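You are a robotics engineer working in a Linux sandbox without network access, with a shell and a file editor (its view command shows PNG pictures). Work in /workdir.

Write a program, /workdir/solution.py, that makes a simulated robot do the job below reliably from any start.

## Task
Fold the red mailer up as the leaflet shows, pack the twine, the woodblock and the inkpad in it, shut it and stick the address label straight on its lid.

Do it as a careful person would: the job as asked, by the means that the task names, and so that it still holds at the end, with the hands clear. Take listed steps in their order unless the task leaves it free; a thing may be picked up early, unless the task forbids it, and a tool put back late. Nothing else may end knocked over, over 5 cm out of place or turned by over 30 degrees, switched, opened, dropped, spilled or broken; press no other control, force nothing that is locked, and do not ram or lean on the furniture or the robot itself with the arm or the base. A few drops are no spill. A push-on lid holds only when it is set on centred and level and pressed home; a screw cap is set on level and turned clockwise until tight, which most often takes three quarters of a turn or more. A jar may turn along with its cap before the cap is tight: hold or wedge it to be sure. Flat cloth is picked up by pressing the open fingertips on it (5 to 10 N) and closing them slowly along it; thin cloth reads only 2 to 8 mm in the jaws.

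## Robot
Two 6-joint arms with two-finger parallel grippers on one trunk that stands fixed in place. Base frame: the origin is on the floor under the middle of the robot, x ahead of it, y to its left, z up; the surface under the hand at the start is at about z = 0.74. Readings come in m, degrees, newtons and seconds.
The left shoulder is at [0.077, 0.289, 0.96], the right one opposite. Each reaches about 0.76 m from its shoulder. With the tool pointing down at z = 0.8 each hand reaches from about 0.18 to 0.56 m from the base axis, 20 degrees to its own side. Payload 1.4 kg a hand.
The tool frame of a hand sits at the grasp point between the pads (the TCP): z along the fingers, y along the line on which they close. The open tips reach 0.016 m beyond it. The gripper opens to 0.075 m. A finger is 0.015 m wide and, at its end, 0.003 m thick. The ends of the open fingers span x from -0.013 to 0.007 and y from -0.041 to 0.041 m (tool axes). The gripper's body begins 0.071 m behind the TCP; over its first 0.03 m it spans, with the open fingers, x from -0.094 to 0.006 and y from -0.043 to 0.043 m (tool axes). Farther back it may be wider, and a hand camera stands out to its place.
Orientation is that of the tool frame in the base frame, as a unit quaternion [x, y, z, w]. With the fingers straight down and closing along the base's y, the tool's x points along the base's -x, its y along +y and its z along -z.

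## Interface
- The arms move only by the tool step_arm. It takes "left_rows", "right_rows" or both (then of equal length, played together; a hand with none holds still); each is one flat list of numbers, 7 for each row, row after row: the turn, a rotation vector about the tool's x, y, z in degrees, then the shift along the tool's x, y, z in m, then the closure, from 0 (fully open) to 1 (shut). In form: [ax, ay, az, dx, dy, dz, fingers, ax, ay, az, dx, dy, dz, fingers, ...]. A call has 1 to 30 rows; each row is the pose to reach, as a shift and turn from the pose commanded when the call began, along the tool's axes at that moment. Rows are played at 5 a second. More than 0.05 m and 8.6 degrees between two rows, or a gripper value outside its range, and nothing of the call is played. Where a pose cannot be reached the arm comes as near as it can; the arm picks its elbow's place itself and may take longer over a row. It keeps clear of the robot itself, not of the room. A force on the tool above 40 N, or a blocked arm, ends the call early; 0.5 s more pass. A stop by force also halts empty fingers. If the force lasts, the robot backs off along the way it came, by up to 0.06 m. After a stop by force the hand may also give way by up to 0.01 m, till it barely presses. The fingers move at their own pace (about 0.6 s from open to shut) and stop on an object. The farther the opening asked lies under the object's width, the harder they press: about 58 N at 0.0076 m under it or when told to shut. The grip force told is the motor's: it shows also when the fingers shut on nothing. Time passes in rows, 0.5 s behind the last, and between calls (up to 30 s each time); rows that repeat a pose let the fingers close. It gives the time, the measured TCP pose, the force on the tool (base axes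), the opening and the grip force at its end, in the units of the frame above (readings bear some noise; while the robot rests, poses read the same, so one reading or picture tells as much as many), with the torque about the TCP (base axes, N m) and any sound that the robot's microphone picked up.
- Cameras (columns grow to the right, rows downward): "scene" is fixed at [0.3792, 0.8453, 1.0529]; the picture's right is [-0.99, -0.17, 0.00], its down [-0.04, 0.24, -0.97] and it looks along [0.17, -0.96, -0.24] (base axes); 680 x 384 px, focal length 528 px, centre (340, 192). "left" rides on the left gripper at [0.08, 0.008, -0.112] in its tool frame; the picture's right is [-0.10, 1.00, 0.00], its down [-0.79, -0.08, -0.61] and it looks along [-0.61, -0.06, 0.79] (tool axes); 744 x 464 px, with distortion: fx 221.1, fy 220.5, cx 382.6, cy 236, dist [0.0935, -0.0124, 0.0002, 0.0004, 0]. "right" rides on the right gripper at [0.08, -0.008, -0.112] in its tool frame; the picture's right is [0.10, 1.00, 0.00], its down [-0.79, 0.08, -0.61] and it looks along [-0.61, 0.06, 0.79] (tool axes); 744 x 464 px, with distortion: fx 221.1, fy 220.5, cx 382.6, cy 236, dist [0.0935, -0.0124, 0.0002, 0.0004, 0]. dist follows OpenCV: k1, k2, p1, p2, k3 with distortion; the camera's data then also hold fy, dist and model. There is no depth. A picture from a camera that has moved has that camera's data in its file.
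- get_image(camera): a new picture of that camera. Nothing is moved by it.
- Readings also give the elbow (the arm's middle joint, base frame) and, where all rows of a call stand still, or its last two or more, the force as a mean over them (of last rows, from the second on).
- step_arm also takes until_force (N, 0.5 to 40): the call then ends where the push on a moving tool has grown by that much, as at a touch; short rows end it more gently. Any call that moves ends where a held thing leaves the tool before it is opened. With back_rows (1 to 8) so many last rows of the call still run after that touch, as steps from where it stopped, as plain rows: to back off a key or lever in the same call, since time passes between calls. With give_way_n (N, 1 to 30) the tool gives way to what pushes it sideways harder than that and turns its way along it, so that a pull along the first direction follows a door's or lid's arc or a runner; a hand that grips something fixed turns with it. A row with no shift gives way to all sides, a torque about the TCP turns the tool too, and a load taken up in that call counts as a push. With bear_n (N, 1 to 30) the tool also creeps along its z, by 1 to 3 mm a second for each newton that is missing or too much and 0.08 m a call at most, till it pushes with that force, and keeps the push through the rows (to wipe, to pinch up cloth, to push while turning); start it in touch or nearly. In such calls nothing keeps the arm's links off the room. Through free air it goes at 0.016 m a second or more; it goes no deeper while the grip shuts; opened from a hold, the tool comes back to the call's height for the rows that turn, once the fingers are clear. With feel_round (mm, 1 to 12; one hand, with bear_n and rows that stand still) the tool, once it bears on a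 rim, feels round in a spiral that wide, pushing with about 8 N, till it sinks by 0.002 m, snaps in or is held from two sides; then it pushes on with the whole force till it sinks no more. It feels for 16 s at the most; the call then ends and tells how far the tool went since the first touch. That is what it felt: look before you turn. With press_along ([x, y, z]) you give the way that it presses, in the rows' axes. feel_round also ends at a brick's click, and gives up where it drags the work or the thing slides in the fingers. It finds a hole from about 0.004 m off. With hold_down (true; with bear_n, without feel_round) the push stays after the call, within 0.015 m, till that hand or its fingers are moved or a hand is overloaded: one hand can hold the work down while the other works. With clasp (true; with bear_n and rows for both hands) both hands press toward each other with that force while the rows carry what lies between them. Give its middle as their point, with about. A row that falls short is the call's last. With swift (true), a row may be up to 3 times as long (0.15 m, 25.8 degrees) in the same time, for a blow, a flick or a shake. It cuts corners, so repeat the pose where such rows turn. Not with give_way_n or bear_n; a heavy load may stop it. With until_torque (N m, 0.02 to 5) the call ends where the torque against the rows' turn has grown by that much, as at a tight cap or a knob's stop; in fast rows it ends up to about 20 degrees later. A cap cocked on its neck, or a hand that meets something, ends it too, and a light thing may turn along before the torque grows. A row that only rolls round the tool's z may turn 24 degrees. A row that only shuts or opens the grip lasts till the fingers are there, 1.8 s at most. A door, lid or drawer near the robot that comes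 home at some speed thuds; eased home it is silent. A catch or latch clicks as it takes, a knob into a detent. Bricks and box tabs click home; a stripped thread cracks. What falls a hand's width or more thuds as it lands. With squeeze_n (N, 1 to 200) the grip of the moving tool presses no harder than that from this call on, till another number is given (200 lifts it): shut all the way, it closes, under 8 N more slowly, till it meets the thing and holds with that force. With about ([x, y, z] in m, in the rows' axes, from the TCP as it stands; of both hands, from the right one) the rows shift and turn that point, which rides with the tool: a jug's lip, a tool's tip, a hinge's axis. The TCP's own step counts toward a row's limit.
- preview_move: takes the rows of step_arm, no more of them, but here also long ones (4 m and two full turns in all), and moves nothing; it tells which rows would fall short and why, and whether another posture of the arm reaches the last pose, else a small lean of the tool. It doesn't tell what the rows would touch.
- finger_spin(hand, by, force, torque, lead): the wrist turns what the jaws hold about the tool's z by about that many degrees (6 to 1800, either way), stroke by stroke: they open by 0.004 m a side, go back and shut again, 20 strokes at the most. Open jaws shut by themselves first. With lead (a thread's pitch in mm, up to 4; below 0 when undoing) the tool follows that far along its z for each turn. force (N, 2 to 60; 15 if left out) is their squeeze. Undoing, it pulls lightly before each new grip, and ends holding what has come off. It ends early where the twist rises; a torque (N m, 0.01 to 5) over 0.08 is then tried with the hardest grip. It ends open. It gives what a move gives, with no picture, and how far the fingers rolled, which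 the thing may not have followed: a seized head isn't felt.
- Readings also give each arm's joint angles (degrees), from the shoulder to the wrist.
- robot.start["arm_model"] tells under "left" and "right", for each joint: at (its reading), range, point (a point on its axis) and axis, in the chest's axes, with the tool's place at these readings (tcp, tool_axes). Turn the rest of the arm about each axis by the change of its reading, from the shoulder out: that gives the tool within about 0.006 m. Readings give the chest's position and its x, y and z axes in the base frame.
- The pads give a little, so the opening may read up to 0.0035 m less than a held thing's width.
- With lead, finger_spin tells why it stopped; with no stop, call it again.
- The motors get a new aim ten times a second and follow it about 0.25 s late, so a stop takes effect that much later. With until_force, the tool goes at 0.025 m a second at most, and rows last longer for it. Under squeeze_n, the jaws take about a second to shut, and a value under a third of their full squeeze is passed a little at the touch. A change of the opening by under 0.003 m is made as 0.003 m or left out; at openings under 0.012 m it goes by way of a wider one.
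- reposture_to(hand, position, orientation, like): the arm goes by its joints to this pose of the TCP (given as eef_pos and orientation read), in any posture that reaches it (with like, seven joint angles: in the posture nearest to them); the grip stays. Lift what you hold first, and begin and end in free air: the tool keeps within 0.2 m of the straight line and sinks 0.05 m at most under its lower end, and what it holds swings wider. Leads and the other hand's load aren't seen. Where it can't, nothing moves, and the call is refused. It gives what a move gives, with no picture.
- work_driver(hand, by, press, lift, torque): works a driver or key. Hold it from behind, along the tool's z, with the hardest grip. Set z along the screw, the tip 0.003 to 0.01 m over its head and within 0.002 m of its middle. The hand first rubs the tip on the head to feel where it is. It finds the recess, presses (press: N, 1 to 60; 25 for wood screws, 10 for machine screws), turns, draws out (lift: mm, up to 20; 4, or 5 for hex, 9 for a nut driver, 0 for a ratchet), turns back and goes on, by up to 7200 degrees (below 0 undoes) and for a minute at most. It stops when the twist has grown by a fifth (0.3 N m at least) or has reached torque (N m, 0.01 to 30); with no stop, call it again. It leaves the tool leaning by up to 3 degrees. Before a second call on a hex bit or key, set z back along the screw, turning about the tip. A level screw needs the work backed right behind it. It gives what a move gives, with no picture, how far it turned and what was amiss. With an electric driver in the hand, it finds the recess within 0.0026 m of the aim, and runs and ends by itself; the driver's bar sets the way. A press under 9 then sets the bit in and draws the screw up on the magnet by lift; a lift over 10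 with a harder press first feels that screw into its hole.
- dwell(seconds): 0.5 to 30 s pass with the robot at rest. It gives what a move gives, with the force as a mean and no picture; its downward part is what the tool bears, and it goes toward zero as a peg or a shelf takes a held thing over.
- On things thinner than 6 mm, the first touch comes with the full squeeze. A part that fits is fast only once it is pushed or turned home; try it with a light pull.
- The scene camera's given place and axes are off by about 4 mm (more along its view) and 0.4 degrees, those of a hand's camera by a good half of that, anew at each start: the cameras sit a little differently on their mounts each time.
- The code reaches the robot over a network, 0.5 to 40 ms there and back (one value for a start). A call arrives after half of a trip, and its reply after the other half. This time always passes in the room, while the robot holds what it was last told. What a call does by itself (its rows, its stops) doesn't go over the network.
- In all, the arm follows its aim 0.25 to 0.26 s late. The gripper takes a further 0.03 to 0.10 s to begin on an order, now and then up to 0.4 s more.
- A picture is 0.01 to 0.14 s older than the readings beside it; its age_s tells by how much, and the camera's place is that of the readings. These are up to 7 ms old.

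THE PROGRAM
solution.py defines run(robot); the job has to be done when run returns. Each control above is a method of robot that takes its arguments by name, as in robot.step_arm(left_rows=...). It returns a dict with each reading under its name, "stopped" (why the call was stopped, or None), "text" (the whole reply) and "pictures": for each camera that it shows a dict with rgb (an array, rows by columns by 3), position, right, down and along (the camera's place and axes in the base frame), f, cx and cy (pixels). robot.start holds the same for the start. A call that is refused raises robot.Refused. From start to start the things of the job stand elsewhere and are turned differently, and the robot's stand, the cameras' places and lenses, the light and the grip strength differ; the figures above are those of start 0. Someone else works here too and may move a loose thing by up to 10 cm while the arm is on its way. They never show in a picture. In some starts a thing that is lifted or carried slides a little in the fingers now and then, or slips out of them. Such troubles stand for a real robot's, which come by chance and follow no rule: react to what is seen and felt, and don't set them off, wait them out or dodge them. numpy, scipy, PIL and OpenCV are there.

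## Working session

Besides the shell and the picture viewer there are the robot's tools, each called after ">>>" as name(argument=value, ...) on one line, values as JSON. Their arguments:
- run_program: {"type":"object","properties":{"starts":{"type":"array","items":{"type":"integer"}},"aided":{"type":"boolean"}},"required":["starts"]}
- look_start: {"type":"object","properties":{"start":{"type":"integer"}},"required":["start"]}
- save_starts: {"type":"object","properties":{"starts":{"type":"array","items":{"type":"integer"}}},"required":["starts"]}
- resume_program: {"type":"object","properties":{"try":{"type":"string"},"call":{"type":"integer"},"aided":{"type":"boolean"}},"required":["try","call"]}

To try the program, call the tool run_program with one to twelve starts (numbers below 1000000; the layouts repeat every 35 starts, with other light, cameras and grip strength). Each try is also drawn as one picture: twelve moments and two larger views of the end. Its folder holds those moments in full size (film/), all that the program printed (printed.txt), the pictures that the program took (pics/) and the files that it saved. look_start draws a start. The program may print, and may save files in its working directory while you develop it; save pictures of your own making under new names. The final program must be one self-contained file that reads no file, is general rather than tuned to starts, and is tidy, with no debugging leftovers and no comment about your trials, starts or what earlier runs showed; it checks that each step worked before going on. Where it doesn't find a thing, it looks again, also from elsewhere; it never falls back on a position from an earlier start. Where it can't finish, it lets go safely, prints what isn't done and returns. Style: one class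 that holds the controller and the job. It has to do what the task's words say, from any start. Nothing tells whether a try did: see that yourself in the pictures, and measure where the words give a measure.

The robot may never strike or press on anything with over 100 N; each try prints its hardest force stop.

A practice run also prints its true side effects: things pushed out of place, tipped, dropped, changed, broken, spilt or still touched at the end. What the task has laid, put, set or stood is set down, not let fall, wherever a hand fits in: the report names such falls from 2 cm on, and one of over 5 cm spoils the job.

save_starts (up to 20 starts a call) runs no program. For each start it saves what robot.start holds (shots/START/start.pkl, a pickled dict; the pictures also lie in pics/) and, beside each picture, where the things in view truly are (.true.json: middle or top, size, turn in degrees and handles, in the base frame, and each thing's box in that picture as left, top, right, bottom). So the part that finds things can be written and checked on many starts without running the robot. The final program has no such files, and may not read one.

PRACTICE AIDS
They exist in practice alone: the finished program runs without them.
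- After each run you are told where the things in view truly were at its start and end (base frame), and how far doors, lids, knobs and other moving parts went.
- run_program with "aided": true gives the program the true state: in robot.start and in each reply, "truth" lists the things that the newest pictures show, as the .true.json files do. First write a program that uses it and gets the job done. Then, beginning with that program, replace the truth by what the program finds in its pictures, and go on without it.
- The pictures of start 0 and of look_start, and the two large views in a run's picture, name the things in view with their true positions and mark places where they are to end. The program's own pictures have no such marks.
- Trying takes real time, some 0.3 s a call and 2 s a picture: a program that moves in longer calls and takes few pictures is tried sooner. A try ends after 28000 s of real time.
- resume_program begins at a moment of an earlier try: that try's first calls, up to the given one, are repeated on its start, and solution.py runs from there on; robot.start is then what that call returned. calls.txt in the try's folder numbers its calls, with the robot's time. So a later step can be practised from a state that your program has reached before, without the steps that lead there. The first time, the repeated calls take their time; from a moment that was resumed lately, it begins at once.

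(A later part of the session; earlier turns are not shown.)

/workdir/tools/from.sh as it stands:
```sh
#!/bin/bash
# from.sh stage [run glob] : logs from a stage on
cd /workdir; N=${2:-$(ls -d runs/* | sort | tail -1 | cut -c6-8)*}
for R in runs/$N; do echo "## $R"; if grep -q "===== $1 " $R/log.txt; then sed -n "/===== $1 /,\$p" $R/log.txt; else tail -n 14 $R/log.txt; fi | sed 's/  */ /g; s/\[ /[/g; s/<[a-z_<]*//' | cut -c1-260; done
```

```bash
cd /workdir && cat src/20_survey.py src/27_site.py
```

```text
    # ------------------------------------------------------------------ finding things

    def watch(self, hand, spot, distance=0.15):
        """Take a picture of a spot with a hand's camera, from where the mailer does not hide it."""
        tips = [pose(spot, hand_axes(heading, lean)) @ pose([-0.02, 0, -distance])
                for heading in range(-150, 151, 30) for lean in (-15, 0, 20, 40, 55)]
        frames, now = panel_frames(self.box(), self.angles()), inv(self.tip(hand))
        eyes = [apply(tip, camera_mount(hand)[:3, 3] - TIP) for tip in tips]
        patch = ground_grid(spot, 0.025, 0.025, spot[2])
        cost = [0.00004 * norm(turn_of(now @ tip)) - 0.02 * unit(eye - spot)[2]
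                + 0.05 * (first_hit(frames, eye, patch)[1] < 0.9).mean() for tip, eye in zip(tips, eyes)]
        self.go(hand, tips[np.argmax(self.ease(hand, tips, OPEN).clip(None, 0.02) * 3 - cost)], OPEN)
        return self.view(hand)

    def flat_panels(self):
        return [name for name in PANELS if all(abs(self.angles()[crease]) < 3 for crease in lineage(name))]

    def level(self, place):
        """The height of what a thing at a place lies on."""
        local = apply(inv(self.box()), [*place[:2], TABLE])
        return TABLE + CARD * any(beyond_outline(PANELS[name][3], local) < 0 for name in self.flat_panels())

    def in_mailer(self, place, half=(0.088, 0.057)):
        local = apply(inv(self.box()), [*place[:2], TABLE])
        return self.seated and (np.abs(local[:2]) < half).all()

    def spot(self, view, name, centre, half):
        """A thing's likeness and place in a picture. Finds off the table, or of another thing, are passed over."""
        view, ground = dict(view, rgb=view["rgb"].copy()), (self.level(centre), self.in_mailer(centre))
        for _ in GOODS:
            likeness, place = find_thing(view, name, np.array(centre), half, *ground)
            self.seen(name, likeness, place)  # dev
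            rivals = [1 if self.in_mailer(place) and norm((self.things[other] - place)[:2]) < 0.012
                      else find_thing(view, other, place, 0.012, *ground)[0] for other in GOODS if other != name]
            if map_value(self.map["edge"], place) > -0.06 and likeness > max(rivals):
                return likeness, place
            patch = project(view, apply(placed(place, TABLE + 0.02), np.c_[oval(54, 54), np.zeros(18)]))
            paint(view["rgb"], np.nan_to_num(patch), RED)
        return 0.0, place

    def locate(self, name):
        """Look for a thing where it was last seen, and then all over its side of the table."""
        hand, z = self.porter[name], TABLE + THINGS[name][0]
        spots = [(0.45, -0.38), (0.28, -0.5), (0.6, -0.4), (0.12, -0.62)]
        if hand == LEFT:
            spots = [self.box()[:2, 3], (0.45, 0.2), (0.3, 0.15), (0.62, 0.2), (0.3, -0.05), (0.58, 0.0)]
        for spot in [self.things[name][:2], *spots]:
            last = self.things[name]
            for distance, half in ((0.16, 0.17), (0.12, 0.06)):
                try:
                    likeness, place = self.spot(self.watch(hand, [*spot, z], distance), name, spot, half)
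                except Trouble:
                    break
                if likeness < 0.42:
                    break
                expected = half < 0.1 and norm((place - last)[:2]) < 0.03
                if norm(place[:2] - spot) < 0.04 and likeness > (0.58 if expected else 0.72):
                    self.things[name] = place
                    return
                spot, last = place[:2], place if likeness > 0.72 else last
        raise Trouble(f"the {name} is not to be seen")

    def survey(self):
        """Find the blank, gauge both arms against its outline, and map the table with what lies on it."""
        views = [self.view(camera, picture) for camera, picture in self.robot.start["pictures"].items()]
        self.box_moved(15, 5, (0.42, 0, 0))
        self.park(*HANDS)
        views += [self.view(camera) for camera in (*HANDS, "scene")]
        share, place = find_blank(views[-3:])
        if share < 0.4:
            views = [self.watch(hand, [0.42, 0.1 * SIDE[hand], TABLE], 0.22) for hand in HANDS]
            share, place = find_blank(views)
        if share < 0.4:
            raise Trouble("the flat mailer is not to be seen")
        self.box_moved(15, 5, place)
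        self.fit(views[-3:], 32)
        middle = np.array([0.385, np.clip(place[1], -0.08, 0.06), TABLE])
        for hand in HANDS:
            for x, y, z, heading, lean, tilt in GAUGING:
                side = SIDE[hand]
                self.move(hand, pose(middle + [x, side * y, z], hand_axes(side * heading, lean, side * tilt)), None)
                views.append(self.view(hand))
                self.fit(views[-1:], 20)
            self.park(hand)
        self.say('gauged')  # dev
        for view in views:
            view["pose"] = self.camera_pose(view, self.x)
        for name, centre in (*((name, (0.47, 0.15)) for name in GOODS), ("label", (0.38, -0.42))):
            finds = [find_thing(view, name, np.array(centre), 0.33) for view in views[:6]
                     if view["camera"] != OTHER[self.porter[name]]]
            support = [sum(max(likeness - 0.5, 0) for likeness, other in finds if np.hypot(*(other - place)[:2]) < 0.025)
                       for _, place in finds]
            self.things[name] = finds[np.argmax(support)][1]
            self.seen(name, max(support), self.things[name])  # dev
            if max(support) < 0.55:
                self.locate(name)
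        feeder = feeder_block(self.things["label"])[0]
        known = (blank_gap(self.box(), MAP) < 0.02) | (norm(MAP - feeder[:3, 3], axis=-1) < 0.15)
        for name in GOODS:
            known |= norm(MAP[..., :2] - self.things[name][:2], axis=-1) < 0.05
        self.map = map_table(views, np.array([self.box()[:2, 3], *(self.things[name][:2] for name in GOODS)]), known)
        self.show_map(views)  # dev

    # ------------------------------------------------------------------ laying the blank ready

    def card_room(self, box, outline, shifts=np.zeros((1, 3))):
        """How far an outline of the mailer stays from fixed things, at a pose and shifted from it."""
        rim = apply(box, outline) + shifts[:, None]
        feeder = block_gap(np.concatenate([rim, 0 * rim[..., :1]], -1), *feeder_block(self.things["label"]))
        return np.minimum(feeder, map_value(self.map["low"], rim)).min(1)

    def site_balls(self, place, poses):
        return np.array([arm_balls(hand, self.at(*station, placed(place)), 0.02)
                         for hand in HANDS for station in poses[hand]])

    def choose_site(self, usual, poses, outline, supports):
        """The place near the usual one that leaves the hands room for some poses and the mailer on the table."""
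        best = -np.inf, None
        shifts = [np.array([x, y, yaw]) for x in np.arange(-0.12, 0.055, 0.01) for y in np.arange(-0.21, 0.22, 0.015)
                  for yaw in range(-35, 21, 5)]
        for cost, shift in sorted((np.sqrt(norm(shift * [0.2, 0.08, 0.0006]) * 0.01), tuple(shift)) for shift in shifts):
            if 0.025 - cost < best[0]:
                break
            place = np.add(usual, shift)
            box = placed(place)
            room = min(0.025, self.card_room(box, outline)[0],
                       map_value(self.map["edge"], apply(box, np.c_[supports, np.zeros(len(supports))] / 1000)).min())
            if room - cost > best[0]:
                room = min(room, *(gaps.min() for gaps in self.room_gaps(self.site_balls(place, poses)).values()))
            if room - cost > best[0]:
                room = min(room, *(0.002 * self.margin(hand, self.at(*station, box))
                                   for hand in HANDS for station in poses[hand]))
            if room - cost > best[0]:
                best = room - cost, place
        self.note('site', best[1] * [1000, 1000, 1], '%.3f' % best[0])  # dev
        return best[1]

    def plan_slide(self, goal):
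        """Poses of the flat blank, in small steps to a place, that keep it on the table and off other things."""
        start = place_of(self.box())
        first, last = (apply(placed(place), HUB) for place in (start, goal))
        shifts, short = ground_grid((0, 0), 0.12, 0.015, 0).reshape(-1, 3), wrap(goal[2] - start[2])
        goods = np.array([placed(self.things[name])[:3, 3] for name in GOODS])
        plans = []
        for turn in [short] + [short - 360 * np.sign(short)] * int(abs(short) > 140):
            count = int(max(abs(turn) / 10, norm(last - first) / 0.03)) + 1
            path, merits, shift = [], [], np.zeros(3)
            for i in range(1, count + 1):
                hub = first + (last - first) * i / count
                box = placed([*hub[:2], start[2] + turn * i / count], TABLE + CARD / 2) @ pose(-HUB)
                room = np.min([self.card_room(box, FLAT, shifts), map_value(self.map["edge"], hub + shifts) - 0.06,
                               0.1 - np.abs(hub[0] + shifts[:, 0] - 0.42)], axis=0)
                merit = (room.clip(None, 0.025) + 0.15 * blank_gap(box, goods - shifts[:, None]).clip(-0.02, 0.045).sum(1)
                         - 0.03 * norm(shifts, axis=1) - 0.04 * norm(shifts - shift, axis=1)
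                         - (norm(shifts, axis=1) > 0.04 * (count - i) + 1e-6))
                shift = shifts[merit.argmax()]
                path.append(pose(shift) @ box)
                merits.append(merit.max())
            plans.append((min(merits) + np.mean(merits) - 0.0001 * abs(turn), path))
        return max(plans, key=lambda plan: plan[0])[1]

    def slide(self, path, spots):
        """Bear on two spots of the mailer and slide it along as many of some poses as both hands can follow."""
        path = [self.box(), *path]

        def bearing(hand, point):
            out = (point - arm_base(hand))[:2]
            lean = np.interp(norm(out), (0.25, 0.34, 0.49, 0.6), (-3, 9, 11, 36))
            return pose(point, rot(np.cross([*unit(out), 0], UP), lean) @ hand_axes(-15 * SIDE[hand], 0, -8 * SIDE[hand]))

        tracks = {hand: [] for hand in HANDS}
        for hand in HANDS:
            for spot in spots:
                track = []
                for box in path[:8]:
                    tip = bearing(hand, apply(box, np.divide(spot, 1000)))
                    balls, out = arm_balls(hand, tip, 0), (tip[:3, 3] - arm_base(hand))[:2]
                    digs_in = track and norm(out) > 0.515 and unit(out) @ unit((tip - track[-1][0])[:2, 3] + 1e-6) > 0.3
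                    if (digs_in or map_value(self.map["edge"], tip[:3, 3]) < 0.025 or self.margin(hand, tip) < 10
                            or min(gaps.min() for gaps in self.room_gaps(balls).values()) < 0.015):
                        break
                    track.append((tip, balls))
                tracks[hand].append(track)
        best = 0, None
        for left in tracks[LEFT]:
            for right in tracks[RIGHT]:
                pairs = []
                for (a, own), (b, other) in zip(left, right):
                    if a[1, 3] - b[1, 3] < 0.08 or ball_gap(own, other).min() < 0.035:
                        break
                    pairs.append((a, b))
                if len(pairs) > 1:
                    a, b = (tip[:3, 3] for tip in pairs[0])
                    merit = (len(pairs) - 1) * min(norm(a - b), 0.26) - 0.1 * abs(a[0] + b[0] - 0.8)
                    best = max(best, (merit + 1, pairs), key=lambda entry: entry[0])
        if best[1] is None:
            raise Trouble("the hands cannot both reach the mailer")
        strokes = {}
        for hand, tips in zip(HANDS, zip(*best[1])):
            if ball_gap(arm_balls(hand, tips[0], 0), arm_balls(OTHER[hand], self.tip(OTHER[hand]), 0)).min() < 0.04:
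                self.park(OTHER[hand])
            self.go(hand, raised(tips[0], 0.015))
            strokes[hand] = [raised(tips[0], -0.002), self.pushing(hand, tips[0], -9 * UP), None]
            strokes[hand] += [self.pushing(hand, b, 5 * unit(b[:3, 3] - a[:3, 3] + 1e-6) - 9 * UP)
                              for a, b in zip(tips, tips[1:])]
        self.play(strokes, speed=0.08, in_step=True)
        self.say('slid', hands=HANDS)  # dev
        self.lift(*HANDS, height=0.06)
        self.box_moved(10, 4, place_of(path[len(best[1]) - 1]))
        self.look_anew()

    def look_anew(self):
        """Look with all cameras; a blank that is still flat is sought all over the table."""
        if not self.seated:
            share, place = find_blank([self.view(camera) for camera in (*HANDS, "scene")])
            self.box_moved(8, 4, place if share > 0.5 else None)
        self.look(*HANDS, "scene")

    def lies_at(self, place, slack=1.0):
        miss = place_of(self.box()) - place
        return np.hypot(*miss[:2]) < 0.012 * slack and abs(wrap(miss[2])) < 4 * slack

    def lay_ready(self):
        """Choose where to fold, clear the goods out of the way and slide the blank there."""
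        self.sites = {name: self.choose_site(*site) for name, site in SITES.items()}
        boxes = [placed(place) for place in self.sites.values()]
        boxes = [blend(a, b, t) for a, b in zip(boxes, boxes[1:-1]) for t in np.linspace(0, 1, 7)]
        flaps = [norm((np.abs(apply(inv(box), MAP)[..., :2]) - [0.212, 0.06]).clip(0), axis=-1) for box in boxes]
        balls = np.concatenate([self.site_balls(self.sites[name], site[1]) for name, site in SITES.items()]).reshape(-1, 4)
        low = [norm(MAP[..., :2] - (x, y), axis=-1) - r for x, y, z, r in balls if z - r < TABLE + 0.026]
        room = np.min([blank_gap(box, MAP) for box in self.plan_slide(self.sites["walls"])] + flaps + low, axis=0)
        for name in sorted(GOODS, key=lambda name: map_value(room, self.things[name])):
            if map_value(room, self.things[name]) < 0.036:
                free = np.minimum(room, blank_gap(self.box(), MAP))
                if self.handy_spot(name, free, [LEFT])[1] < min(0.025, self.handy_spot(name, free, [RIGHT])[1]):
                    self.porter[name] = RIGHT
                self.set_aside(name, free)
        self.park(*HANDS)
        self.look_anew()
        for attempt in range(14):
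            if self.lies_at(self.sites["walls"], max(1, attempt / 7)):
                return
            self.slide(self.plan_slide(self.sites["walls"]), BLANK_SPOTS)
        raise Trouble("the blank would not slide into place")
```

```bash
cd /workdir && grep -H "rel " runs/0[6-9]*/log.txt | sed 's/rel.*add/add/' | awk '{print}' | grep -E "\] -?([3-9]|[0-9][0-9]) t" | grep " 59\]\| 58\]\| 60\]" | head; grep -H "rel " runs/0[6-9]*/log.txt | sed 's/rel.*add/add/' | grep " 59\]\| 58\]\| 60\]" | sed 's/runs.//; s/.log.txt: *add//' | tr '\n' ';' | cut -c1-3000; echo; bash tools/from.sh 12 090_start160 | cut -c1-220
```

```text
runs/082_start39/log.txt:  add [20 -25 59] 4 t2
runs/082_start55/log.txt:  add [17 -26 59] 6 t2
runs/090_start160/log.txt:  add [17 -4 59] 6 t2
064_start7 [21 3 60] -1 t2;065_start7 [18 1 59] -1 t2;066_start3 [21 6 59] -1 t2;068_start0 [21 4 59] 0 t2;068_start1 [19 8 59] -1 t2;068_start12 [24 5 59] -1 t2;068_start13 [19 4 60] -1 t2;068_start14 [16 -1 59] 0 t2;068_start15 [24 17 60] 0 t2;068_start5 [19 5 59] 1 t2;068_start9 [23 2 59] 0 t2;072_start20 [22 -2 59] 1 t2;073_start16 [19 -0 59] 0 t2;073_start17 [21 0 59] -1 t2;073_start21 [17 2 59] 0 t2;073_start22 [22 -1 59] 0 t2;073_start23 [17 2 59] 0 t2;073_start24 [22 2 59] 0 t2;073_start26 [22 4 59] 0 t2;078_start8 [21 -1 59] 0 t2;082_start38 [16 0 59] 0 t2;082_start39 [20 -25 59] 4 t2;082_start45 [21 -2 59] -1 t2;082_start46 [23 -5 59] -2 t2;082_start53 [13 0 59] 0 t2;082_start55 [17 -26 59] 6 t2;082_start60 [17 1 59] 0 t2;083_start63 [20 3 59] 0 t2;083_start64 [16 -1 59] 1 t2;083_start65 [15 3 60] 0 t2;083_start66 [20 -5 59] 1 t2;083_start67 [15 2 59] 0 t2;083_start69 [22 -3 59] -2 t2;083_start74 [21 2 59] 1 t2;083_start77 [21 4 59] -2 t2;085_start105 [17 -1 59] 0 t2;085_start106 [19 2 59] -1 t2;085_start107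 [18 2 59] 0 t2;085_start110 [18 2 59] -1 t2;085_start111 [19 3 59] 1 t3;085_start113 [18 3 59] 0 t2;085_start117 [15 2 59] 0 t2;085_start118 [21 1 59] 0 t2;085_start119 [13 -3 59] 0 t2;085_start120 [19 -2 59] 0 t2;086_start121 [18 0 59] 0 t2;086_start126 [17 3 59] 0 t2;086_start127 [19 1 59] -1 t2;086_start128 [15 2 59] 1 t2;086_start131 [18 1 59] 0 t2;086_start138 [21 -3 59] -2 t2;086_start173 [19 -0 59] -2 t2;090_start114 [17 -3 59] 1 t2;090_start122 [20 0 59] -1 t2;090_start129 [19 3 59] -1 t2;090_start143 [17 -1 59] 0 t3;090_start147 [29 -3 59] -1 t2;090_start151 [15 -5 59] -1 t2;090_start156 [16 -0 59] 1 t2;090_start158 [13 1 59] 0 t2;090_start160 [17 -4 59] 6 t2;090_start165 [14 -3 59] 1 t2;090_start168 [21 -1 59] 0 t3;

## runs/090_start160
[767] ===== 12 stick the label on real 1344
[778] seen label 0.83 [240 -463] err [4 2] 0 z815 tilt0
[778] label plan (np.float64(-0.005), (180, -20, 30), np.float64(0.06), np.float64(-95.0))
[789] shoved [-3 34 -8] [-17.8, 7.5, 6.2]
[794] seen label 0.86 [296 -483] err [2 1] 0 z815 tilt0
[794] label plan (np.float64(0.006), (0, -10, 38), np.float64(0.06), np.float64(-50.0))
[804] shoved [-1 38 -8] [-8.3, 1.1, 9.2]
[808] seen label 0.88 [354 -505] err [2 1] 0 z815 tilt0
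[808] label plan (np.float64(0.014), (0, 0, 38), np.float64(0.0), np.float64(-50.0))
[823] slid: |box [383 -15 -87 0] |l [-88 -28 58] F[-0 4 12] g0.0/42 |r [78 58 57] F[2 -5 1] g0.0/42
[832] slid: Ltop 84 |l [-82 34 59] F[-4 -3 8] g0.0/42 |r [95 94 56] F[1 -5 0] g0.0/43
[842] slid: |l [-81 34 59] F[-1 3 7] g0.0/42 |r [96 95 56] F[1 -7 -0] g0.0/42
[852] slid: |l [-81 34 59] F[-3 1 7] g0.0/42 |r [95 92 56] F[1 -5 0] g0.0/42
[872] seen label 0.83 [356 -507] err [4 -1] 0 z815 tilt0
[876] pinched: |r [473 -92 86] F[-2 -3 7] g0.2/54
[876] pinch [0 -26 13] 48
[879] peeled: |r [465 -109 178] F[-1 2 -2] g0.2/55
[879] REACH right [46 2 130 13 118 122] -3.5645962602961134 lay_label
[884] REACH right [46 7 135 4 118 122] -4.014948303778155 lay_label
[886] REACH right [46 7 134 4 118 121] -2.795926227253375 settle
[887] REACH right [46 7 134 4 118 121] -2.923276673460336 settle
[888] REACH right [46 7 134 4 118 121] -2.978315021185452 settle
[888] REACH right [50 16 143 -12 120 126] -7.742115608446426 lay_label
[891] laid: |r [18 -28 69] F[2 -1 2] g0.2/55
[891] dabs 0.035
[900] pinned: |box [383 -18 -86 0] |l [17 15 58] F[3 4 7] g0.0/42 |r [20 -28 69] F[3 -1 1] g0.2/55
[900] REACH right [58 0 145 6 124 124] -6.4713172347921954 lay_label
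[912] dabs 0.060
[931] dabbed: 
[933] seen label 0.97 [379 -37] err [1 -2] 0 z799 tilt2
[933] REACH right [-29 78 14 98 93 -10] -34.8292228643803 shove_feeder
[941] REACH right [-30 77 14 96 93 -10] -29.63600033120931 settle
[941] REACH right [-30 77 14 96 93 -10] -28.40428480773619 settle
[942] REACH right [-30 77 14 96 93 -10] -29.439416105381177 settle
[943] REACH right [-29 81 14 95 93 -10] -30.25698113904388 shove_feeder
[950] shoved [2 -7 -18] [17.8, -6.3, 15.7]
[967] DONE
[967] END real 1561: front 89 back 91 lid 91 tuck 88 Louter 90 Ltop 85 Linner 95 Lwing 103 Router 90 Rtop 81 Rinner 98 Rwing 102 
 rel twi [17 25 12] -125 t0 woo [-33 -3 12] 87 t0 ink [18 -24 12] 89 t0 add [17 -4 59] 6 t2
```

```bash
cd /workdir && for r in runs/08[2-9]* runs/090*; do if [ -f $r/log.txt ]; then awk -v r=$r '/===== 12/{p=1} p&&/label plan/{pl=$0} p&&/slid/{if(!h){print r, pl; h=1} print}' $r/log.txt; fi; done | sed 's/np.float64//g' | cut -c1-170; echo; for r in runs/08[2-9]* runs/090*; do if [ -f $r/log.txt ]; then awk -v r=$r '/===== 12/{p=1} p&&/REACH/{print r,$NF}' $r/log.txt | sort | uniq -c; fi; done
```

```text
runs/082_start38 [703] label plan ((0.017), (0, 0, 45), (0.0), (-50.0))
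[716] slid:  |box [440 8 -53 0]  |l [-113 -37 58] F[-1 6 13] g0.0/44 |r [56 39 57] F[3 -4 4] g0.0/43
[717]  look#157 look_anew<slide<stick_ err [1 -3 0] Lfe 98/90
runs/082_start39 [709] label plan ((0.008), (180, -50, 38), (0.0), (-50.0))
[722] slid:  |box [437 10 -50 0]  |l [-96 -44 58] F[-1 4 8] g0.0/39 |r [75 38 59] F[4 -6 5] g0.0/41
runs/082_start53 [673] label plan ((0.017), (0, 0, 45), (0.0), (-50.0))
[687] slid:  |box [492 5 -77 0]  |l [-135 -54 50] F[1 4 -2] g0.0/44 |r [45 42 60] F[3 -4 5] g0.0/42
[688]  look#141 look_anew<slide<stick_ err [-3 4 0] Rfe 100/90
[695] slid:    |l [-70 -125 57] F[-1 5 10] g0.0/44 |r [47 17 60] F[2 -1 10] g0.0/41
[696]  look#144 look_anew<slide<stick_ err None Rfe 100/90
runs/082_start55 [760] label plan ((0.008), (180, -50, 38), (0.0), (-50.0))
[775] slid:  |box [479 12 -70 0]  |l [-110 -49 50] F[1 6 -1] g0.0/43 |r [65 54 59] F[3 -6 5] g0.0/38
[782] slid:  |box [433 4 -53 0]  |l [-100 -42 58] F[-1 6 12] g0.0/42 |r [84 -55 58] F[1 5 8] g0.0/38
runs/082_start60 [730] label plan ((0.017), (0, 0, 45), (0.0), (-50.0))
[743] slid:  |box [440 7 -52 0]  |l [-111 -19 58] F[-1 6 11] g0.0/45 |r [59 54 58] F[2 -5 6] g0.0/45
runs/083_start63 [705] label plan ((0.016), (0, -10, 45), (0.0), (-65.0))
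[716] slid:  |box [438 3 -68 0]  |l [-67 -71 59] F[-2 6 10] g0.0/42 |r [57 62 59] F[4 -4 6] g0.0/42
runs/083_start64 [684] label plan ((0.016), (0, 0, 45), (0.0), (-50.0))
[697] slid:  |box [437 3 -51 0]  |l [-91 -43 55] F[-0 -2 1] g0.0/46 |r [91 30 59] F[0 0 9] g0.0/42
runs/083_start65 [674] label plan ((0.016), (0, 0, 45), (0.0), (-50.0))
[686] slid:  |box [439 4 -51 0]  |l [-90 -31 58] F[-1 5 10] g0.0/38 |r [88 30 59] F[2 -5 6] g0.0/37
runs/083_start66 [716] label plan ((0.016), (0, 0, 45), (0.0), (-50.0))
[728] slid:  |box [485 4 -75 0]  |l [-112 -62 52] F[2 5 -1] g0.0/44 |r [63 38 60] F[4 -6 6] g0.0/39
[729]  look#161 look_anew<slide<stick_ err [2 4 -1] Rfe 99/90
[736] slid: Rtop 84 |box [437 3 -48 0]  |l [-70 -123 57] F[1 3 8] g0.0/44 |r [48 21 61] F[3 -0 10] g0.0/38
[737]  look#164 look_anew<slide<stick_ err [1 2 -0] Rfe 99/90
runs/083_start67 [671] label plan ((0.016), (0, 0, 45), (0.0), (-50.0))
[685] slid:  |box [483 10 -73 0]  |l [-113 -52 53] F[1 4 -2] g0.0/37 |r [62 44 59] F[3 -5 5] g0.0/35
[692] slid:  |box [438 8 -48 0]  |l [-73 -117 58] F[-1 4 7] g0.0/37 |r [50 22 60] F[3 -2 8] g0.0/36
runs/083_start69 [692] label plan ((0.014), (0, -20, 45), (0.0), (-80.0))
[705] slid:  |box [444 -1 -80 0]  |l [-87 -67 57] F[-0 5 7] g0.0/39 |r [55 55 59] F[0 2 7] g0.0/37
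runs/083_start74 [718] label plan ((0.011), (0, -10, 30), (0.0), (-50.0))
[731] slid:  |box [444 8 -52 0]  |l [-97 -38 58] F[-2 5 12] g0.0/41 |r [70 39 58] F[3 -6 1] g0.0/30
[732]  look#148 look_anew<slide<stick_ err [-1 -3 -0] Rfe 99/90
runs/085_start105 [691] label plan ((0.016), (0, 0, 45), (0.0), (-50.0))
[704] slid:  |box [445 5 -51 0]  |l [-76 -48 58] F[-1 6 10] g0.0/45 |r [93 33 58] F[3 -8 6] g0.0/44
runs/085_start107 [802] label plan ((0.016), (0, 0, 45), (0.0), (-50.0))
[814] slid:  |box [439 6 -52 0]  |l [-96 -32 58] F[-0 6 9] g0.0/39 |r [85 19 59] F[3 -8 9] g0.0/34
runs/085_start110 [700] label plan ((0.016), (0, 0, 45), (0.0), (-50.0))
[713] slid:  |box [486 7 -72 0]  |l [-112 -53 52] F[1 1 -2] g0.0/45 |r [63 45 59] F[3 -6 5] g0.0/45
[714]  look#158 look_anew<slide<stick_ err [-5 -1 -0] Rfe 100/90
[720] slid:  |box [442 6 -48 0]  |l [-77 -112 58] F[-1 3 8] g0.0/45 |r [49 21 59] F[2 4 10] g0.0/45
[721]  look#161 look_anew<slide<stick_ err [-5 1 -0] Rfe 100/90
runs/085_start113 [736] label plan ((0.016), (0, 0, 45), (0.0), (-50.0))
[749] slid:  |box [391 1 -83 0]  |l [-65 -61 59] F[-0 6 9] g0.0/36 |r [121 9 54] F[2 -4 0] g0.0/39
[757] slid:    |l [-80 40 59] F[-2 -1 2] g0.0/35 |r [81 109 58] F[3 -8 7] g0.0/39
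[765] slid:  |box [444 2 -51 0]  |l [-95 2 58] F[2 6 9] g0.0/36 |r [89 -43 58] F[-0 6 10] g0.0/39
runs/085_start117 [746] label plan ((0.016), (0, 0, 45), (0.0), (-50.0))
[760] slid:  |box [440 0 -57 1]  |l [-107 -30 58] F[-1 5 11] g0.0/38 |r [63 50 56] F[3 -6 -0] g0.0/39
[766] slid: Louter 90 |box [441 -1 -53 0]  |l [-81 28 58] F[1 4 10] g0.0/38 |r [102 -21 57] F[-1 -3 1] g0.0/39
runs/085_start119 [693] label plan ((0.016), (0, 0, 45), (0.0), (-50.0))
[706] slid:  |box [445 2 -52 0]  |l [-91 -31 58] F[-1 6 11] g0.0/42 |r [86 33 59] F[4 -8 6] g0.0/44
runs/085_start120 [720] label plan ((0.014), (0, 0, 38), (0.0), (-50.0))
[733] slid:  |box [389 -2 -83 0]  |l [-95 -39 59] F[-0 7 8] g0.0/44 |r [76 35 57] F[2 -6 1] g0.0/45
[742] slid:    |l [-83 45 59] F[-5 -2 6] g0.0/44 |r [100 72 58] F[2 -9 7] g0.0/44
runs/086_start121 [725] label plan ((0.016), (0, 0, 45), (0.0), (-50.0))
[740] slid:  |box [439 -14 -53 0]  |l [-102 -33 57] F[-1 5 9] g0.0/40 |r [74 45 58] F[1 -2 3] g0.0/37
[741]  look#160 look_anew<slide<stick_ err [2 1 0] Rfe 102/90
runs/086_start126 [697] label plan ((0.016), (0, 0, 45), (0.0), (-50.0))
[709] slid:  |box [440 -34 -47 0]  |l [-40 -90 57] F[-4 -3 2] g0.0/44 |r [26 91 60] F[-0 5 9] g0.0/40
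runs/086_start127 [677] label plan ((0.016), (0, 0, 45), (0.0), (-50.0))
[690] slid:  |box [439 -28 -49 0]  |l [-46 -87 58] F[-2 2 7] g0.0/42 |r [21 88 60] F[6 -6 6] g0.0/42
runs/086_start128 [772] label plan ((0.016), (0, 0, 45), (0.0), (-50.0))
[785] slid:  |box [378 -13 -89 0]  |l [-90 -30 58] F[-0 7 10] g0.0/41 |r [74 62 56] F[2 -5 -0] g0.0/46
[795] slid:    |l [-81 36 57] F[1 2 1] g0.0/41 |r [92 100 55] F[2 -6 1] g0.0/45
[804] slid:    |l [-91 23 58] F[0 -1 2] g0.0/41 |r [79 101 56] F[1 -5 0] g0.0/45
[814] slid:    |l [-96 53 56] F[-1 -2 1] g0.0/41 |r [84 96 56] F[1 -6 -1] g0.0/45
runs/086_start131 [780] label plan ((0.016), (0, 0, 45), (0.0), (-50.0))
[792] slid:  |box [388 -17 -86 0]  |l [-90 -30 59] F[-1 6 10] g0.0/39 |r [78 53 57] F[2 -7 0] g0.0/38
[801] slid: Ltop 88 |box [444 -16 -52 0]  |l [-81 40 59] F[-4 -0 7] g0.0/39 |r [101 76 58] F[2 -7 7] g0.0/38
runs/086_start173 [885] label plan ((0.014), (0, -20, 45), (0.0), (-80.0))
[899] slid:  |box [482 -45 -80 0]  |l [-83 -18 59] F[-2 -6 6] g0.0/38 |r [65 90 58] F[4 -8 4] g0.0/36
runs/090_start114 [784] label plan ((0.016), (0, 0, 45), (0.0), (-50.0))
[799] slid:  |box [496 4 -79 0]  |l [-101 -71 51] F[1 3 0] g0.0/45 |r [81 7 59] F[2 -6 6] g0.0/44
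[808] slid:  |box [450 7 -56 0]  |l [-108 -77 51] F[2 4 -1] g0.0/45 |r [80 -45 59] F[2 5 10] g0.0/43
[816] slid:  |box [445 2 -51 0]  |l [-88 14 56] F[2 5 8] g0.0/45 |r [95 -35 59] F[-3 -1 8] g0.0/43
runs/090_start122 [740] label plan ((0.016), (0, 0, 45), (0.0), (-50.0))
[754] slid:  |box [445 -7 -51 0]  |l [-101 -37 58] F[-1 7 9] g0.0/39 |r [71 39 58] F[2 -4 3] g0.0/39
runs/090_start143 [753] label plan ((0.016), (0, 0, 45), (0.0), (-50.0))
[767] slid:  |box [434 -11 -53 0]  |l [-88 -47 58] F[-0 6 8] g0.0/44 |r [79 44 57] F[3 -7 1] g0.0/44
runs/090_start151 [741] label plan ((0.016), (0, -10, 45), (0.0), (-50.0))
[755] slid:  |box [436 -31 -52 0]  |l [-41 -88 58] F[-1 2 5] g0.0/42 |r [32 82 60] F[6 -4 9] g0.0/36
runs/090_start156 [758] label plan ((0.016), (0, 0, 45), (0.0), (-50.0))
[773] slid:  |box [440 -28 -49 0]  |l [-38 -84 58] F[-2 1 4] g0.0/39 |r [23 94 60] F[3 -3 6] g0.0/40
runs/090_start158 [734] label plan ((0.016), (0, 0, 45), (0.0), (-50.0))
[748] slid:  |box [443 -31 -51 0]  |l [-43 -84 58] F[-2 2 5] g0.0/44 |r [20 90 60] F[1 3 8] g0.0/44
runs/090_start160 [808] label plan ((0.014), (0, 0, 38), (0.0), (-50.0))
[823] slid:  |box [383 -15 -87 0]  |l [-88 -28 58] F[-0 4 12] g0.0/42 |r [78 58 57] F[2 -5 1] g0.0/42
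[832] slid: Ltop 84   |l [-82 34 59] F[-4 -3 8] g0.0/42 |r [95 94 56] F[1 -5 0] g0.0/43
[842] slid:    |l [-81 34 59] F[-1 3 7] g0.0/42 |r [96 95 56] F[1 -7 -0] g0.0/42
[852] slid:    |l [-81 34 59] F[-3 1 7] g0.0/42 |r [95 92 56] F[1 -5 0] g0.0/42
runs/090_start165 [753] label plan ((0.016), (0, 0, 45), (0.0), (-50.0))
[768] slid:  |box [408 -17 -73 0]  |l [-87 -31 58] F[-2 7 9] g0.0/46 |r [75 65 56] F[3 -5 0] g0.0/46
[776] slid:    |l [-77 37 59] F[-4 -1 4] g0.0/45 |r [106 37 60] F[-0 -7 5] g0.0/46
runs/090_start168 [759] label plan ((0.015), (0, -10, 45), (0.0), (-65.0))
[773] slid:  |box [447 4 -70 0]  |l [-103 -19 54] F[0 -1 2] g0.0/38 |r [89 -0 58] F[3 -6 5] g0.0/42

      3 runs/083_start74 settle<shove_feeder<st
      1 runs/083_start74 shove_feeder<stick_lab
      1 runs/083_start77 let_go<clear_hands<cha
      1 runs/086_start128 lay_label<stick_label<
      3 runs/086_start173 settle<shove_feeder<st
      2 runs/086_start173 shove_feeder<stick_lab
      4 runs/090_start160 lay_label<stick_label<
      3 runs/090_start160 settle<lay_label<stick
      3 runs/090_start160 settle<shove_feeder<st
      2 runs/090_start160 shove_feeder<stick_lab
```

```bash
cd /workdir && cat src/05_plan.py src/25_goods.py
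```

```text
# Poses from which the left hand's camera gauges its arm: shift from the middle of the work, heading, lean, tilt.
GAUGING = [(0, 0.07, 0.12, -60, 15, 0), (0.05, 0.19, 0.1, -100, 15, -10), (-0.02, 0.16, 0.11, -80, 40, 10),
           (0.1, 0.05, 0.06, -40, 35, 0), (0.05, 0, 0.05, 0, 15, -20), (-0.07, 0.06, 0.045, -30, -8, 0),
           (0, 0.02, 0.045, -110, 20, 25), (-0.01, 0.12, 0.1, -10, 0, 15)]

# How the right hand sweeps an ear in: the ear's angle, the fingertips' place (mm), heading, lean and tilt.
EAR_STROKES = {
    "back": [(-55, (114, 106, 30), 104, 31, 54), (20, (123, 51, 29), 92, 31, 53), (50, (112, 34, 23), 87, 36, 53),
             (85, (92, 23, 22), 84, 39, 52), (115, (72, 25, 20), 84, 39, 52), (140, (58, 34, 19), 82, 41, 52),
             (162, (51, 46, 19), 79, 45, 52)],
    "front": [(-55, (113, -102, 32), 122, 37, 21), (20, (123, -45, 32), 122, 37, 21), (50, (112, -28, 32), 122, 37, 21),
              (85, (92, -20, 32), 122, 37, 21), (115, (73, -20, 32), 128, 35, 20), (140, (59, -24, 31), 136, 32, 17),
              (162, (51, -34, 31), 142, 30, 16)],
}

# How a wing and the tuck flap are folded: angle, the finger's distance from the crease (mm), and gap (mm) or force (N).
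WING_STROKE = (0, 41, 0), (30, 41, 22), (60, 39, 48), (90, 35, 56), (115, 31, 46), (140, 28, 32)
TUCK_STROKE = (0, 43, 1), (15, 43, 4), (45, 43, 5), (75, 42, 6), (105, 39, 6), (125, 37, 7), (140, 36, 7)

# The sites where the mailer is worked on: the best place, the hands' most awkward poses there (point in mm,
# heading, lean, tilt), the outline that lies on the table and the points that need the table under them.
SIDE_POSES = [((228, -25, 8), 90, 10, 45)] + [stroke[k][1:] for stroke in EAR_STROKES.values() for k in (0, 2, 6)]
FLAT = EDGE_POINT[EDGE_CUT][::4]
FLAPS = FLAT[np.abs(FLAT[:, 1]) < 0.058]
CORNERS = [(-88, -50), (88, -50), (-88, 56), (88, 56)]
SITES = {
    "walls": ((0.43, -0.03, 6),
              {RIGHT: [((30, -135, 8), 0, 0, 45), ((22, -135, 8), 0, 0, 45), ((30, -72, 4), 0, 12, -25)],
               LEFT: [((0, 288, 8), 0, 0, -48), ((0, 25, 197), 0, 16, -10), ((0, 228, 167), 0, 0, -40),
                      ((22, 15, 20), 0, 0, -36), ((-69, -59, 62), 0, 27, -2)]},
              FLAT, [(30, -125), (-35, 282), (0, 285), (-70, -56), (-70, 56)]),
    RIGHT: ((0.44, 0.0, -80),
            {RIGHT: [*SIDE_POSES, ((85, 30, 34), 90, 18, 0), ((60, 0, 60), 90, 30, 0)], LEFT: [((-50, -56, 23), 0, 27, 0)]},
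            FLAPS, CORNERS),
    LEFT: ((0.44, -0.04, -100),
           {RIGHT: [((85, 0, 6), 90, 30, 0)],
            LEFT: [((-x, y, z), 180 - heading, lean, -tilt) for (x, y, z), heading, lean, tilt in SIDE_POSES]},
           FLAPS.clip(None, 0.09), CORNERS),
    "lid": ((0.42, 0.0, -105), {RIGHT: [((132, 83, 168), 180, 60, 9), ((0, -25, 90), 180, 25, -40)],
                                LEFT: [((-120, 72, 130), 180, -60, -6), ((24, -55, 102), 90, 18, 0),
                                       ((18, -36, 88), 90, 36, 0), ((24, -28, 10), 90, 18, 0), ((-55, -15, 76), 180, -60, -72)]},
            FLAPS.clip(-0.09, 0.09), CORNERS),
}

# Spots on the flat blank (mm) that fingertips may bear on to slide it, and the point that it is turned about.
BLANK_SPOTS = [(s * x, y, 2) for s in (-1, 1) for x, y in
               ((185, 0), (117, 0), (108, -80), (108, 80), (98, 180), (50, -85), (45, 248), (45, 170), (50, 0), (50, 85))]
HUB = np.array([0.0, 0.055, 0.0])



    # ------------------------------------------------------------------ handling the goods

    def hold(self, place, turn, lean):
        """The fingertip pose that holds one of the goods at a place."""
        return placed(place, self.level(place) + 0.01) @ pose(R=hand_axes(turn, lean)) @ pose([0.002, 0, 0.005])

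    def best_hold(self, name, place, lean, turns, spare):
        """The room that the best way to hold a thing at a place leaves, and its turn."""
        hand, gap, tips = self.porter[name], GOODS[name][0] + spare, [self.hold(place, turn, lean) for turn in turns]
        room = np.minimum(self.ease(hand, tips, gap, (name, "table", *self.flat_panels())),
                          self.ease(hand, [raised(tip, 0.04) for tip in tips], gap, (name, "table")))
        return room.max(), turns[room.argmax()]

    def best_transfer(self, name, goal, headings):
        """The room that the best way to take a thing to a place leaves, with its turn, lean and last heading."""
        ways = []
        for lean in (20, 14, 26, 6, 34, -5, 45, 52):
            first, turn = self.best_hold(name, self.things[name], lean, GOODS[name][1], self.spare(name))
            last, heading = self.best_hold(name, goal, lean, headings, 0.007)
            ways.append((min(first, 0.012) + min(last, 0.012) - 0.005 * (lean > 40), first, turn, lean, heading))
        return max(ways, key=lambda way: way[0])[1:]

    def spare(self, name):
        """How much wider than a thing the fingers open to pick it up."""
        return 0.012 if self.in_mailer(self.things[name]) else 0.026

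    def last_look(self, name):
        """Correct a thing's place by a picture from just above it. Returns whether it still lies there."""
        if self.in_mailer(self.things[name]):
            return True
        likeness, place = self.spot(self.view(self.porter[name]), name, self.things[name], 0.03)
        change = wrap(place[2] - self.things[name][2], GOODS[name][1][1]) * (name != "twine")
        if likeness < 0.5 or abs(change) > 25 or norm((place - self.things[name])[:2]) > 0.014:
            return False
        self.things[name] = np.array([*place[:2], self.things[name][2] + change])
        return True

    def drag(self, name, toward):
        """Close the fingers anyhow on a thing that cannot be gripped squarely, and slide it toward a spot."""
        hand, place, gap = self.porter[name], self.things[name].copy(), min(GOODS[name][0] + 1.5 * self.spare(name), OPEN)
        way = np.array([*(toward[:2] - place[:2]), 0])
        shift = pose(way * min(1, 0.08 / norm(way)))
        out, ways = unit(place[:2] - arm_base(hand)[:2]), []
        for short in (0, 0.006, 0.012, 0.018):
            tips = [pose([*place[:2] - short * out + 0.00017 * lean * cos_sin(place[2] + turn),
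                          self.level(place) + 0.006 + 0.0005 * abs(tilt)], hand_axes(place[2] + turn, lean, tilt))
                    for turn in range(0, 360, 15) for lean in (-15, 5, 20, 35, 44, 51, 56) for tilt in (-15, 0, 15)]
            ease = np.min([self.ease(hand, [T @ tip for tip in tips], gap, (name, "table", *self.flat_panels()))
                           for T in (pose(), pose(0.025 * UP), pose(shift[:3, 3] / 2), shift, raised(shift, 0.05))], axis=0)
            ways += [(min(room, 0.015) - 0.5 * (tip[2, 3] + short) - 0.005 * tip[2, 2], tip) for room, tip in zip(ease, tips)]
            self.note('drag', name, short, '%.3f' % ease.max())  # dev
            if ease.max() > 0.015:
                break
        tip = max(ways, key=lambda way: way[0])[1]
        self.go(hand, raised(tip, 0.025), gap)
        self.last_look(name)
        tip = pose([*(self.things[name] - place)[:2], 0]) @ tip
        self.move(hand, raised(tip, 0.025), raised(tip, 0.004), speed=0.1)
        self.settle(hand, tip)
        self.fingers(hand, 0.02)
        self.say('drag grip', hands=[hand])  # dev
        self.note('   tip', 1000 * (self.tip(hand)[:3, 3] - [*self.things[name][:2], TABLE]), 100 * tip[:3, 2], 100 * tip[:3, 1])  # dev
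        self.move(hand, shift @ raised(self.aim(hand), 0.003), speed=0.08)
        self.move(hand, (None, gap), None, raised(self.aim(hand), 0.05), speed=0.12)
        self.things[name][:2] += shift[:2, 3]

    def pick_up(self, name, turn, lean):
        """Grip a thing, after a last look from just above it, and lift it. Returns whether it is in the hand."""
        hand, width = self.porter[name], GOODS[name][0]
        self.go(hand, raised(self.hold(self.things[name], turn, lean), 0.05), width + self.spare(name))
        if not self.last_look(name):
            return False
        tip = self.hold(self.things[name], turn, lean)
        if not self.move(hand, raised(tip, 0.025), raised(tip, 0.004), speed=0.1):
            return False
        self.settle(hand, tip)
        self.fingers(hand, width - 0.011)
        self.say('gripped', hands=[hand])  # dev
        self.move(hand, raised(tip, 0.035), speed=0.1, carrying=True)
        self.say('lifted', hands=[hand])  # dev
        return self.holds(name)

    def holds(self, name):
        hand = self.porter[name]
        return abs(self.now[f"{hand}_finger_gap"] - GOODS[name][0]) < 0.008 and self.now[f"{hand}_grip_force"] > 8

    def put_down(self, name, tip):
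        """Lower a thing to a pose and let go of it. Returns whether it was held all the way."""
        hand = self.porter[name]
        for height in (0.024, 0.008):
            if self.move(hand, self.ahead(hand, raised(tip, height)), speed=0.08, carrying=True) and height > 0.02:
                self.settle(hand, raised(tip, height))
        self.move(hand, self.ahead(hand, raised(tip, -0.002)), speed=0.04)
        held = self.holds(name)
        self.say('down', hands=[hand])  # dev
        self.move(hand, (None, GOODS[name][0] + 0.007), None, raised(self.aim(hand), 0.06), speed=0.12)
        return held

    def transfer(self, name, turn, lean, goal):
        """Take a thing to a new place. goal: gives the fingertips' pose there from the present estimate."""
        height = 0.07 if self.seated and not self.in_mailer(self.things[name]) else 0.035
        hand, held = self.porter[name], self.pick_up(name, turn, lean)
        if held:
            way = self.route(hand, raised(goal(), height), GOODS[name][0], but=[name], load=(-0.012, 0.028))
            held = self.move(hand, *way, speed=0.2, carrying=True) or self.holds(name)
        if held:
            if self.seated:
                self.recheck(mm=2)
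            self.move(hand, raised(goal(), height), carrying=True)
            held = self.put_down(name, goal())
        else:
            self.say('lost', hands=[hand])  # dev
            self.let_go(hand, GOODS[name][0] + 0.012, 0.02)
        self.things[name][:2] = self.tip(hand)[:2, 3]
        return held

    def handy_spot(self, name, room, hands):
        """The best spot for a thing within the reach of some hands, and the room there."""
        for other in GOODS:
            if other != name:
                room = np.minimum(room, norm(MAP[..., :2] - self.things[other][:2], axis=-1) - 0.035)
        reach = np.max([norm((MAP - arm_base(hand))[..., :2], axis=-1) for hand in hands], axis=0)
        margins = [self.map["edge"] - 0.03, self.map["low"] - 0.08, MAP[..., 0] - 0.26, 0.66 - reach,
                   norm(MAP - feeder_block(self.things["label"])[0][:3, 3], axis=-1) - 0.17,
                   *(SIDE[hand] * MAP[..., 1] + 0.16 for hand in hands)]
        room = np.where(np.min(margins, axis=0) > 0, room, -1)
        merit = (room.clip(None, 0.052) - 0.03 * norm(MAP[..., :2] - self.things[name][:2], axis=-1)
                 - 0.15 * (np.abs(reach - 0.38) - 0.1).clip(0))
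        best = np.unravel_index(merit.argmax(), merit.shape)
        return MAP[best], room[best]

    def set_aside(self, name, room, *others):
        """Move a thing to a spot that is handy, also for other hands.

        room: for each cell of the map, how far it is from where the thing must not be."""
        hand = self.porter[name]
        self.park(OTHER[hand])
        for _ in range(7):
            self.locate(name)
            goal = (*self.handy_spot(name, room, (hand, *others))[0][:2], 0)
            ease, turn, lean, heading = self.best_transfer(name, goal, range(-90, 91, 30))
            self.note('aside', name, np.array(goal) * 1000, 'room %.3f ease %.3f' % (map_value(room, goal), ease), turn, lean, heading)  # dev
            if ease < 0.004:
                self.drag(name, np.array([0.4, 0.22 * SIDE[hand]]))
            elif self.transfer(name, turn, lean, lambda: self.hold(goal, heading, lean)):
                self.things[name][2] = heading - turn
                return
        raise Trouble(f"the {name} could not be moved")

    def pack(self, name):
        def slot():
            return place_of(self.box() @ pose(np.divide([*GOODS[name][2], 0], 1000)))

        def bring_near():
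            beside = apply(inv(self.box()), MAP)
            self.set_aside(name, np.maximum(np.abs(beside[..., 0]) - 0.13, -beside[..., 1] - 0.1), LEFT)
            self.porter[name] = LEFT

        if self.porter[name] == RIGHT:
            bring_near()
        self.park(RIGHT)
        set_down = False
        for attempt in range(8):
            self.locate(name)
            self.recheck()
            ease, turn, lean, _ = self.best_transfer(name, slot(), [90])
            self.note('pack', name, 'ease %.3f' % ease, turn, lean)  # dev
            clear_of_flaps = self.in_mailer(self.things[name], np.array([0.072, 0.055]) - GOODS[name][0] / 2)
            if clear_of_flaps and (set_down or ease < 0 or attempt > 4):
                return
            set_down = False
            if ease > (0 if self.in_mailer(self.things[name]) else 0.004):
                set_down = self.transfer(name, turn, lean, lambda: self.hold(slot(), 90, lean))
            elif self.in_mailer(self.things[name]):
                self.drag(name, slot())
            else:
                bring_near()
        raise Trouble(f"the {name} could not be packed")
```

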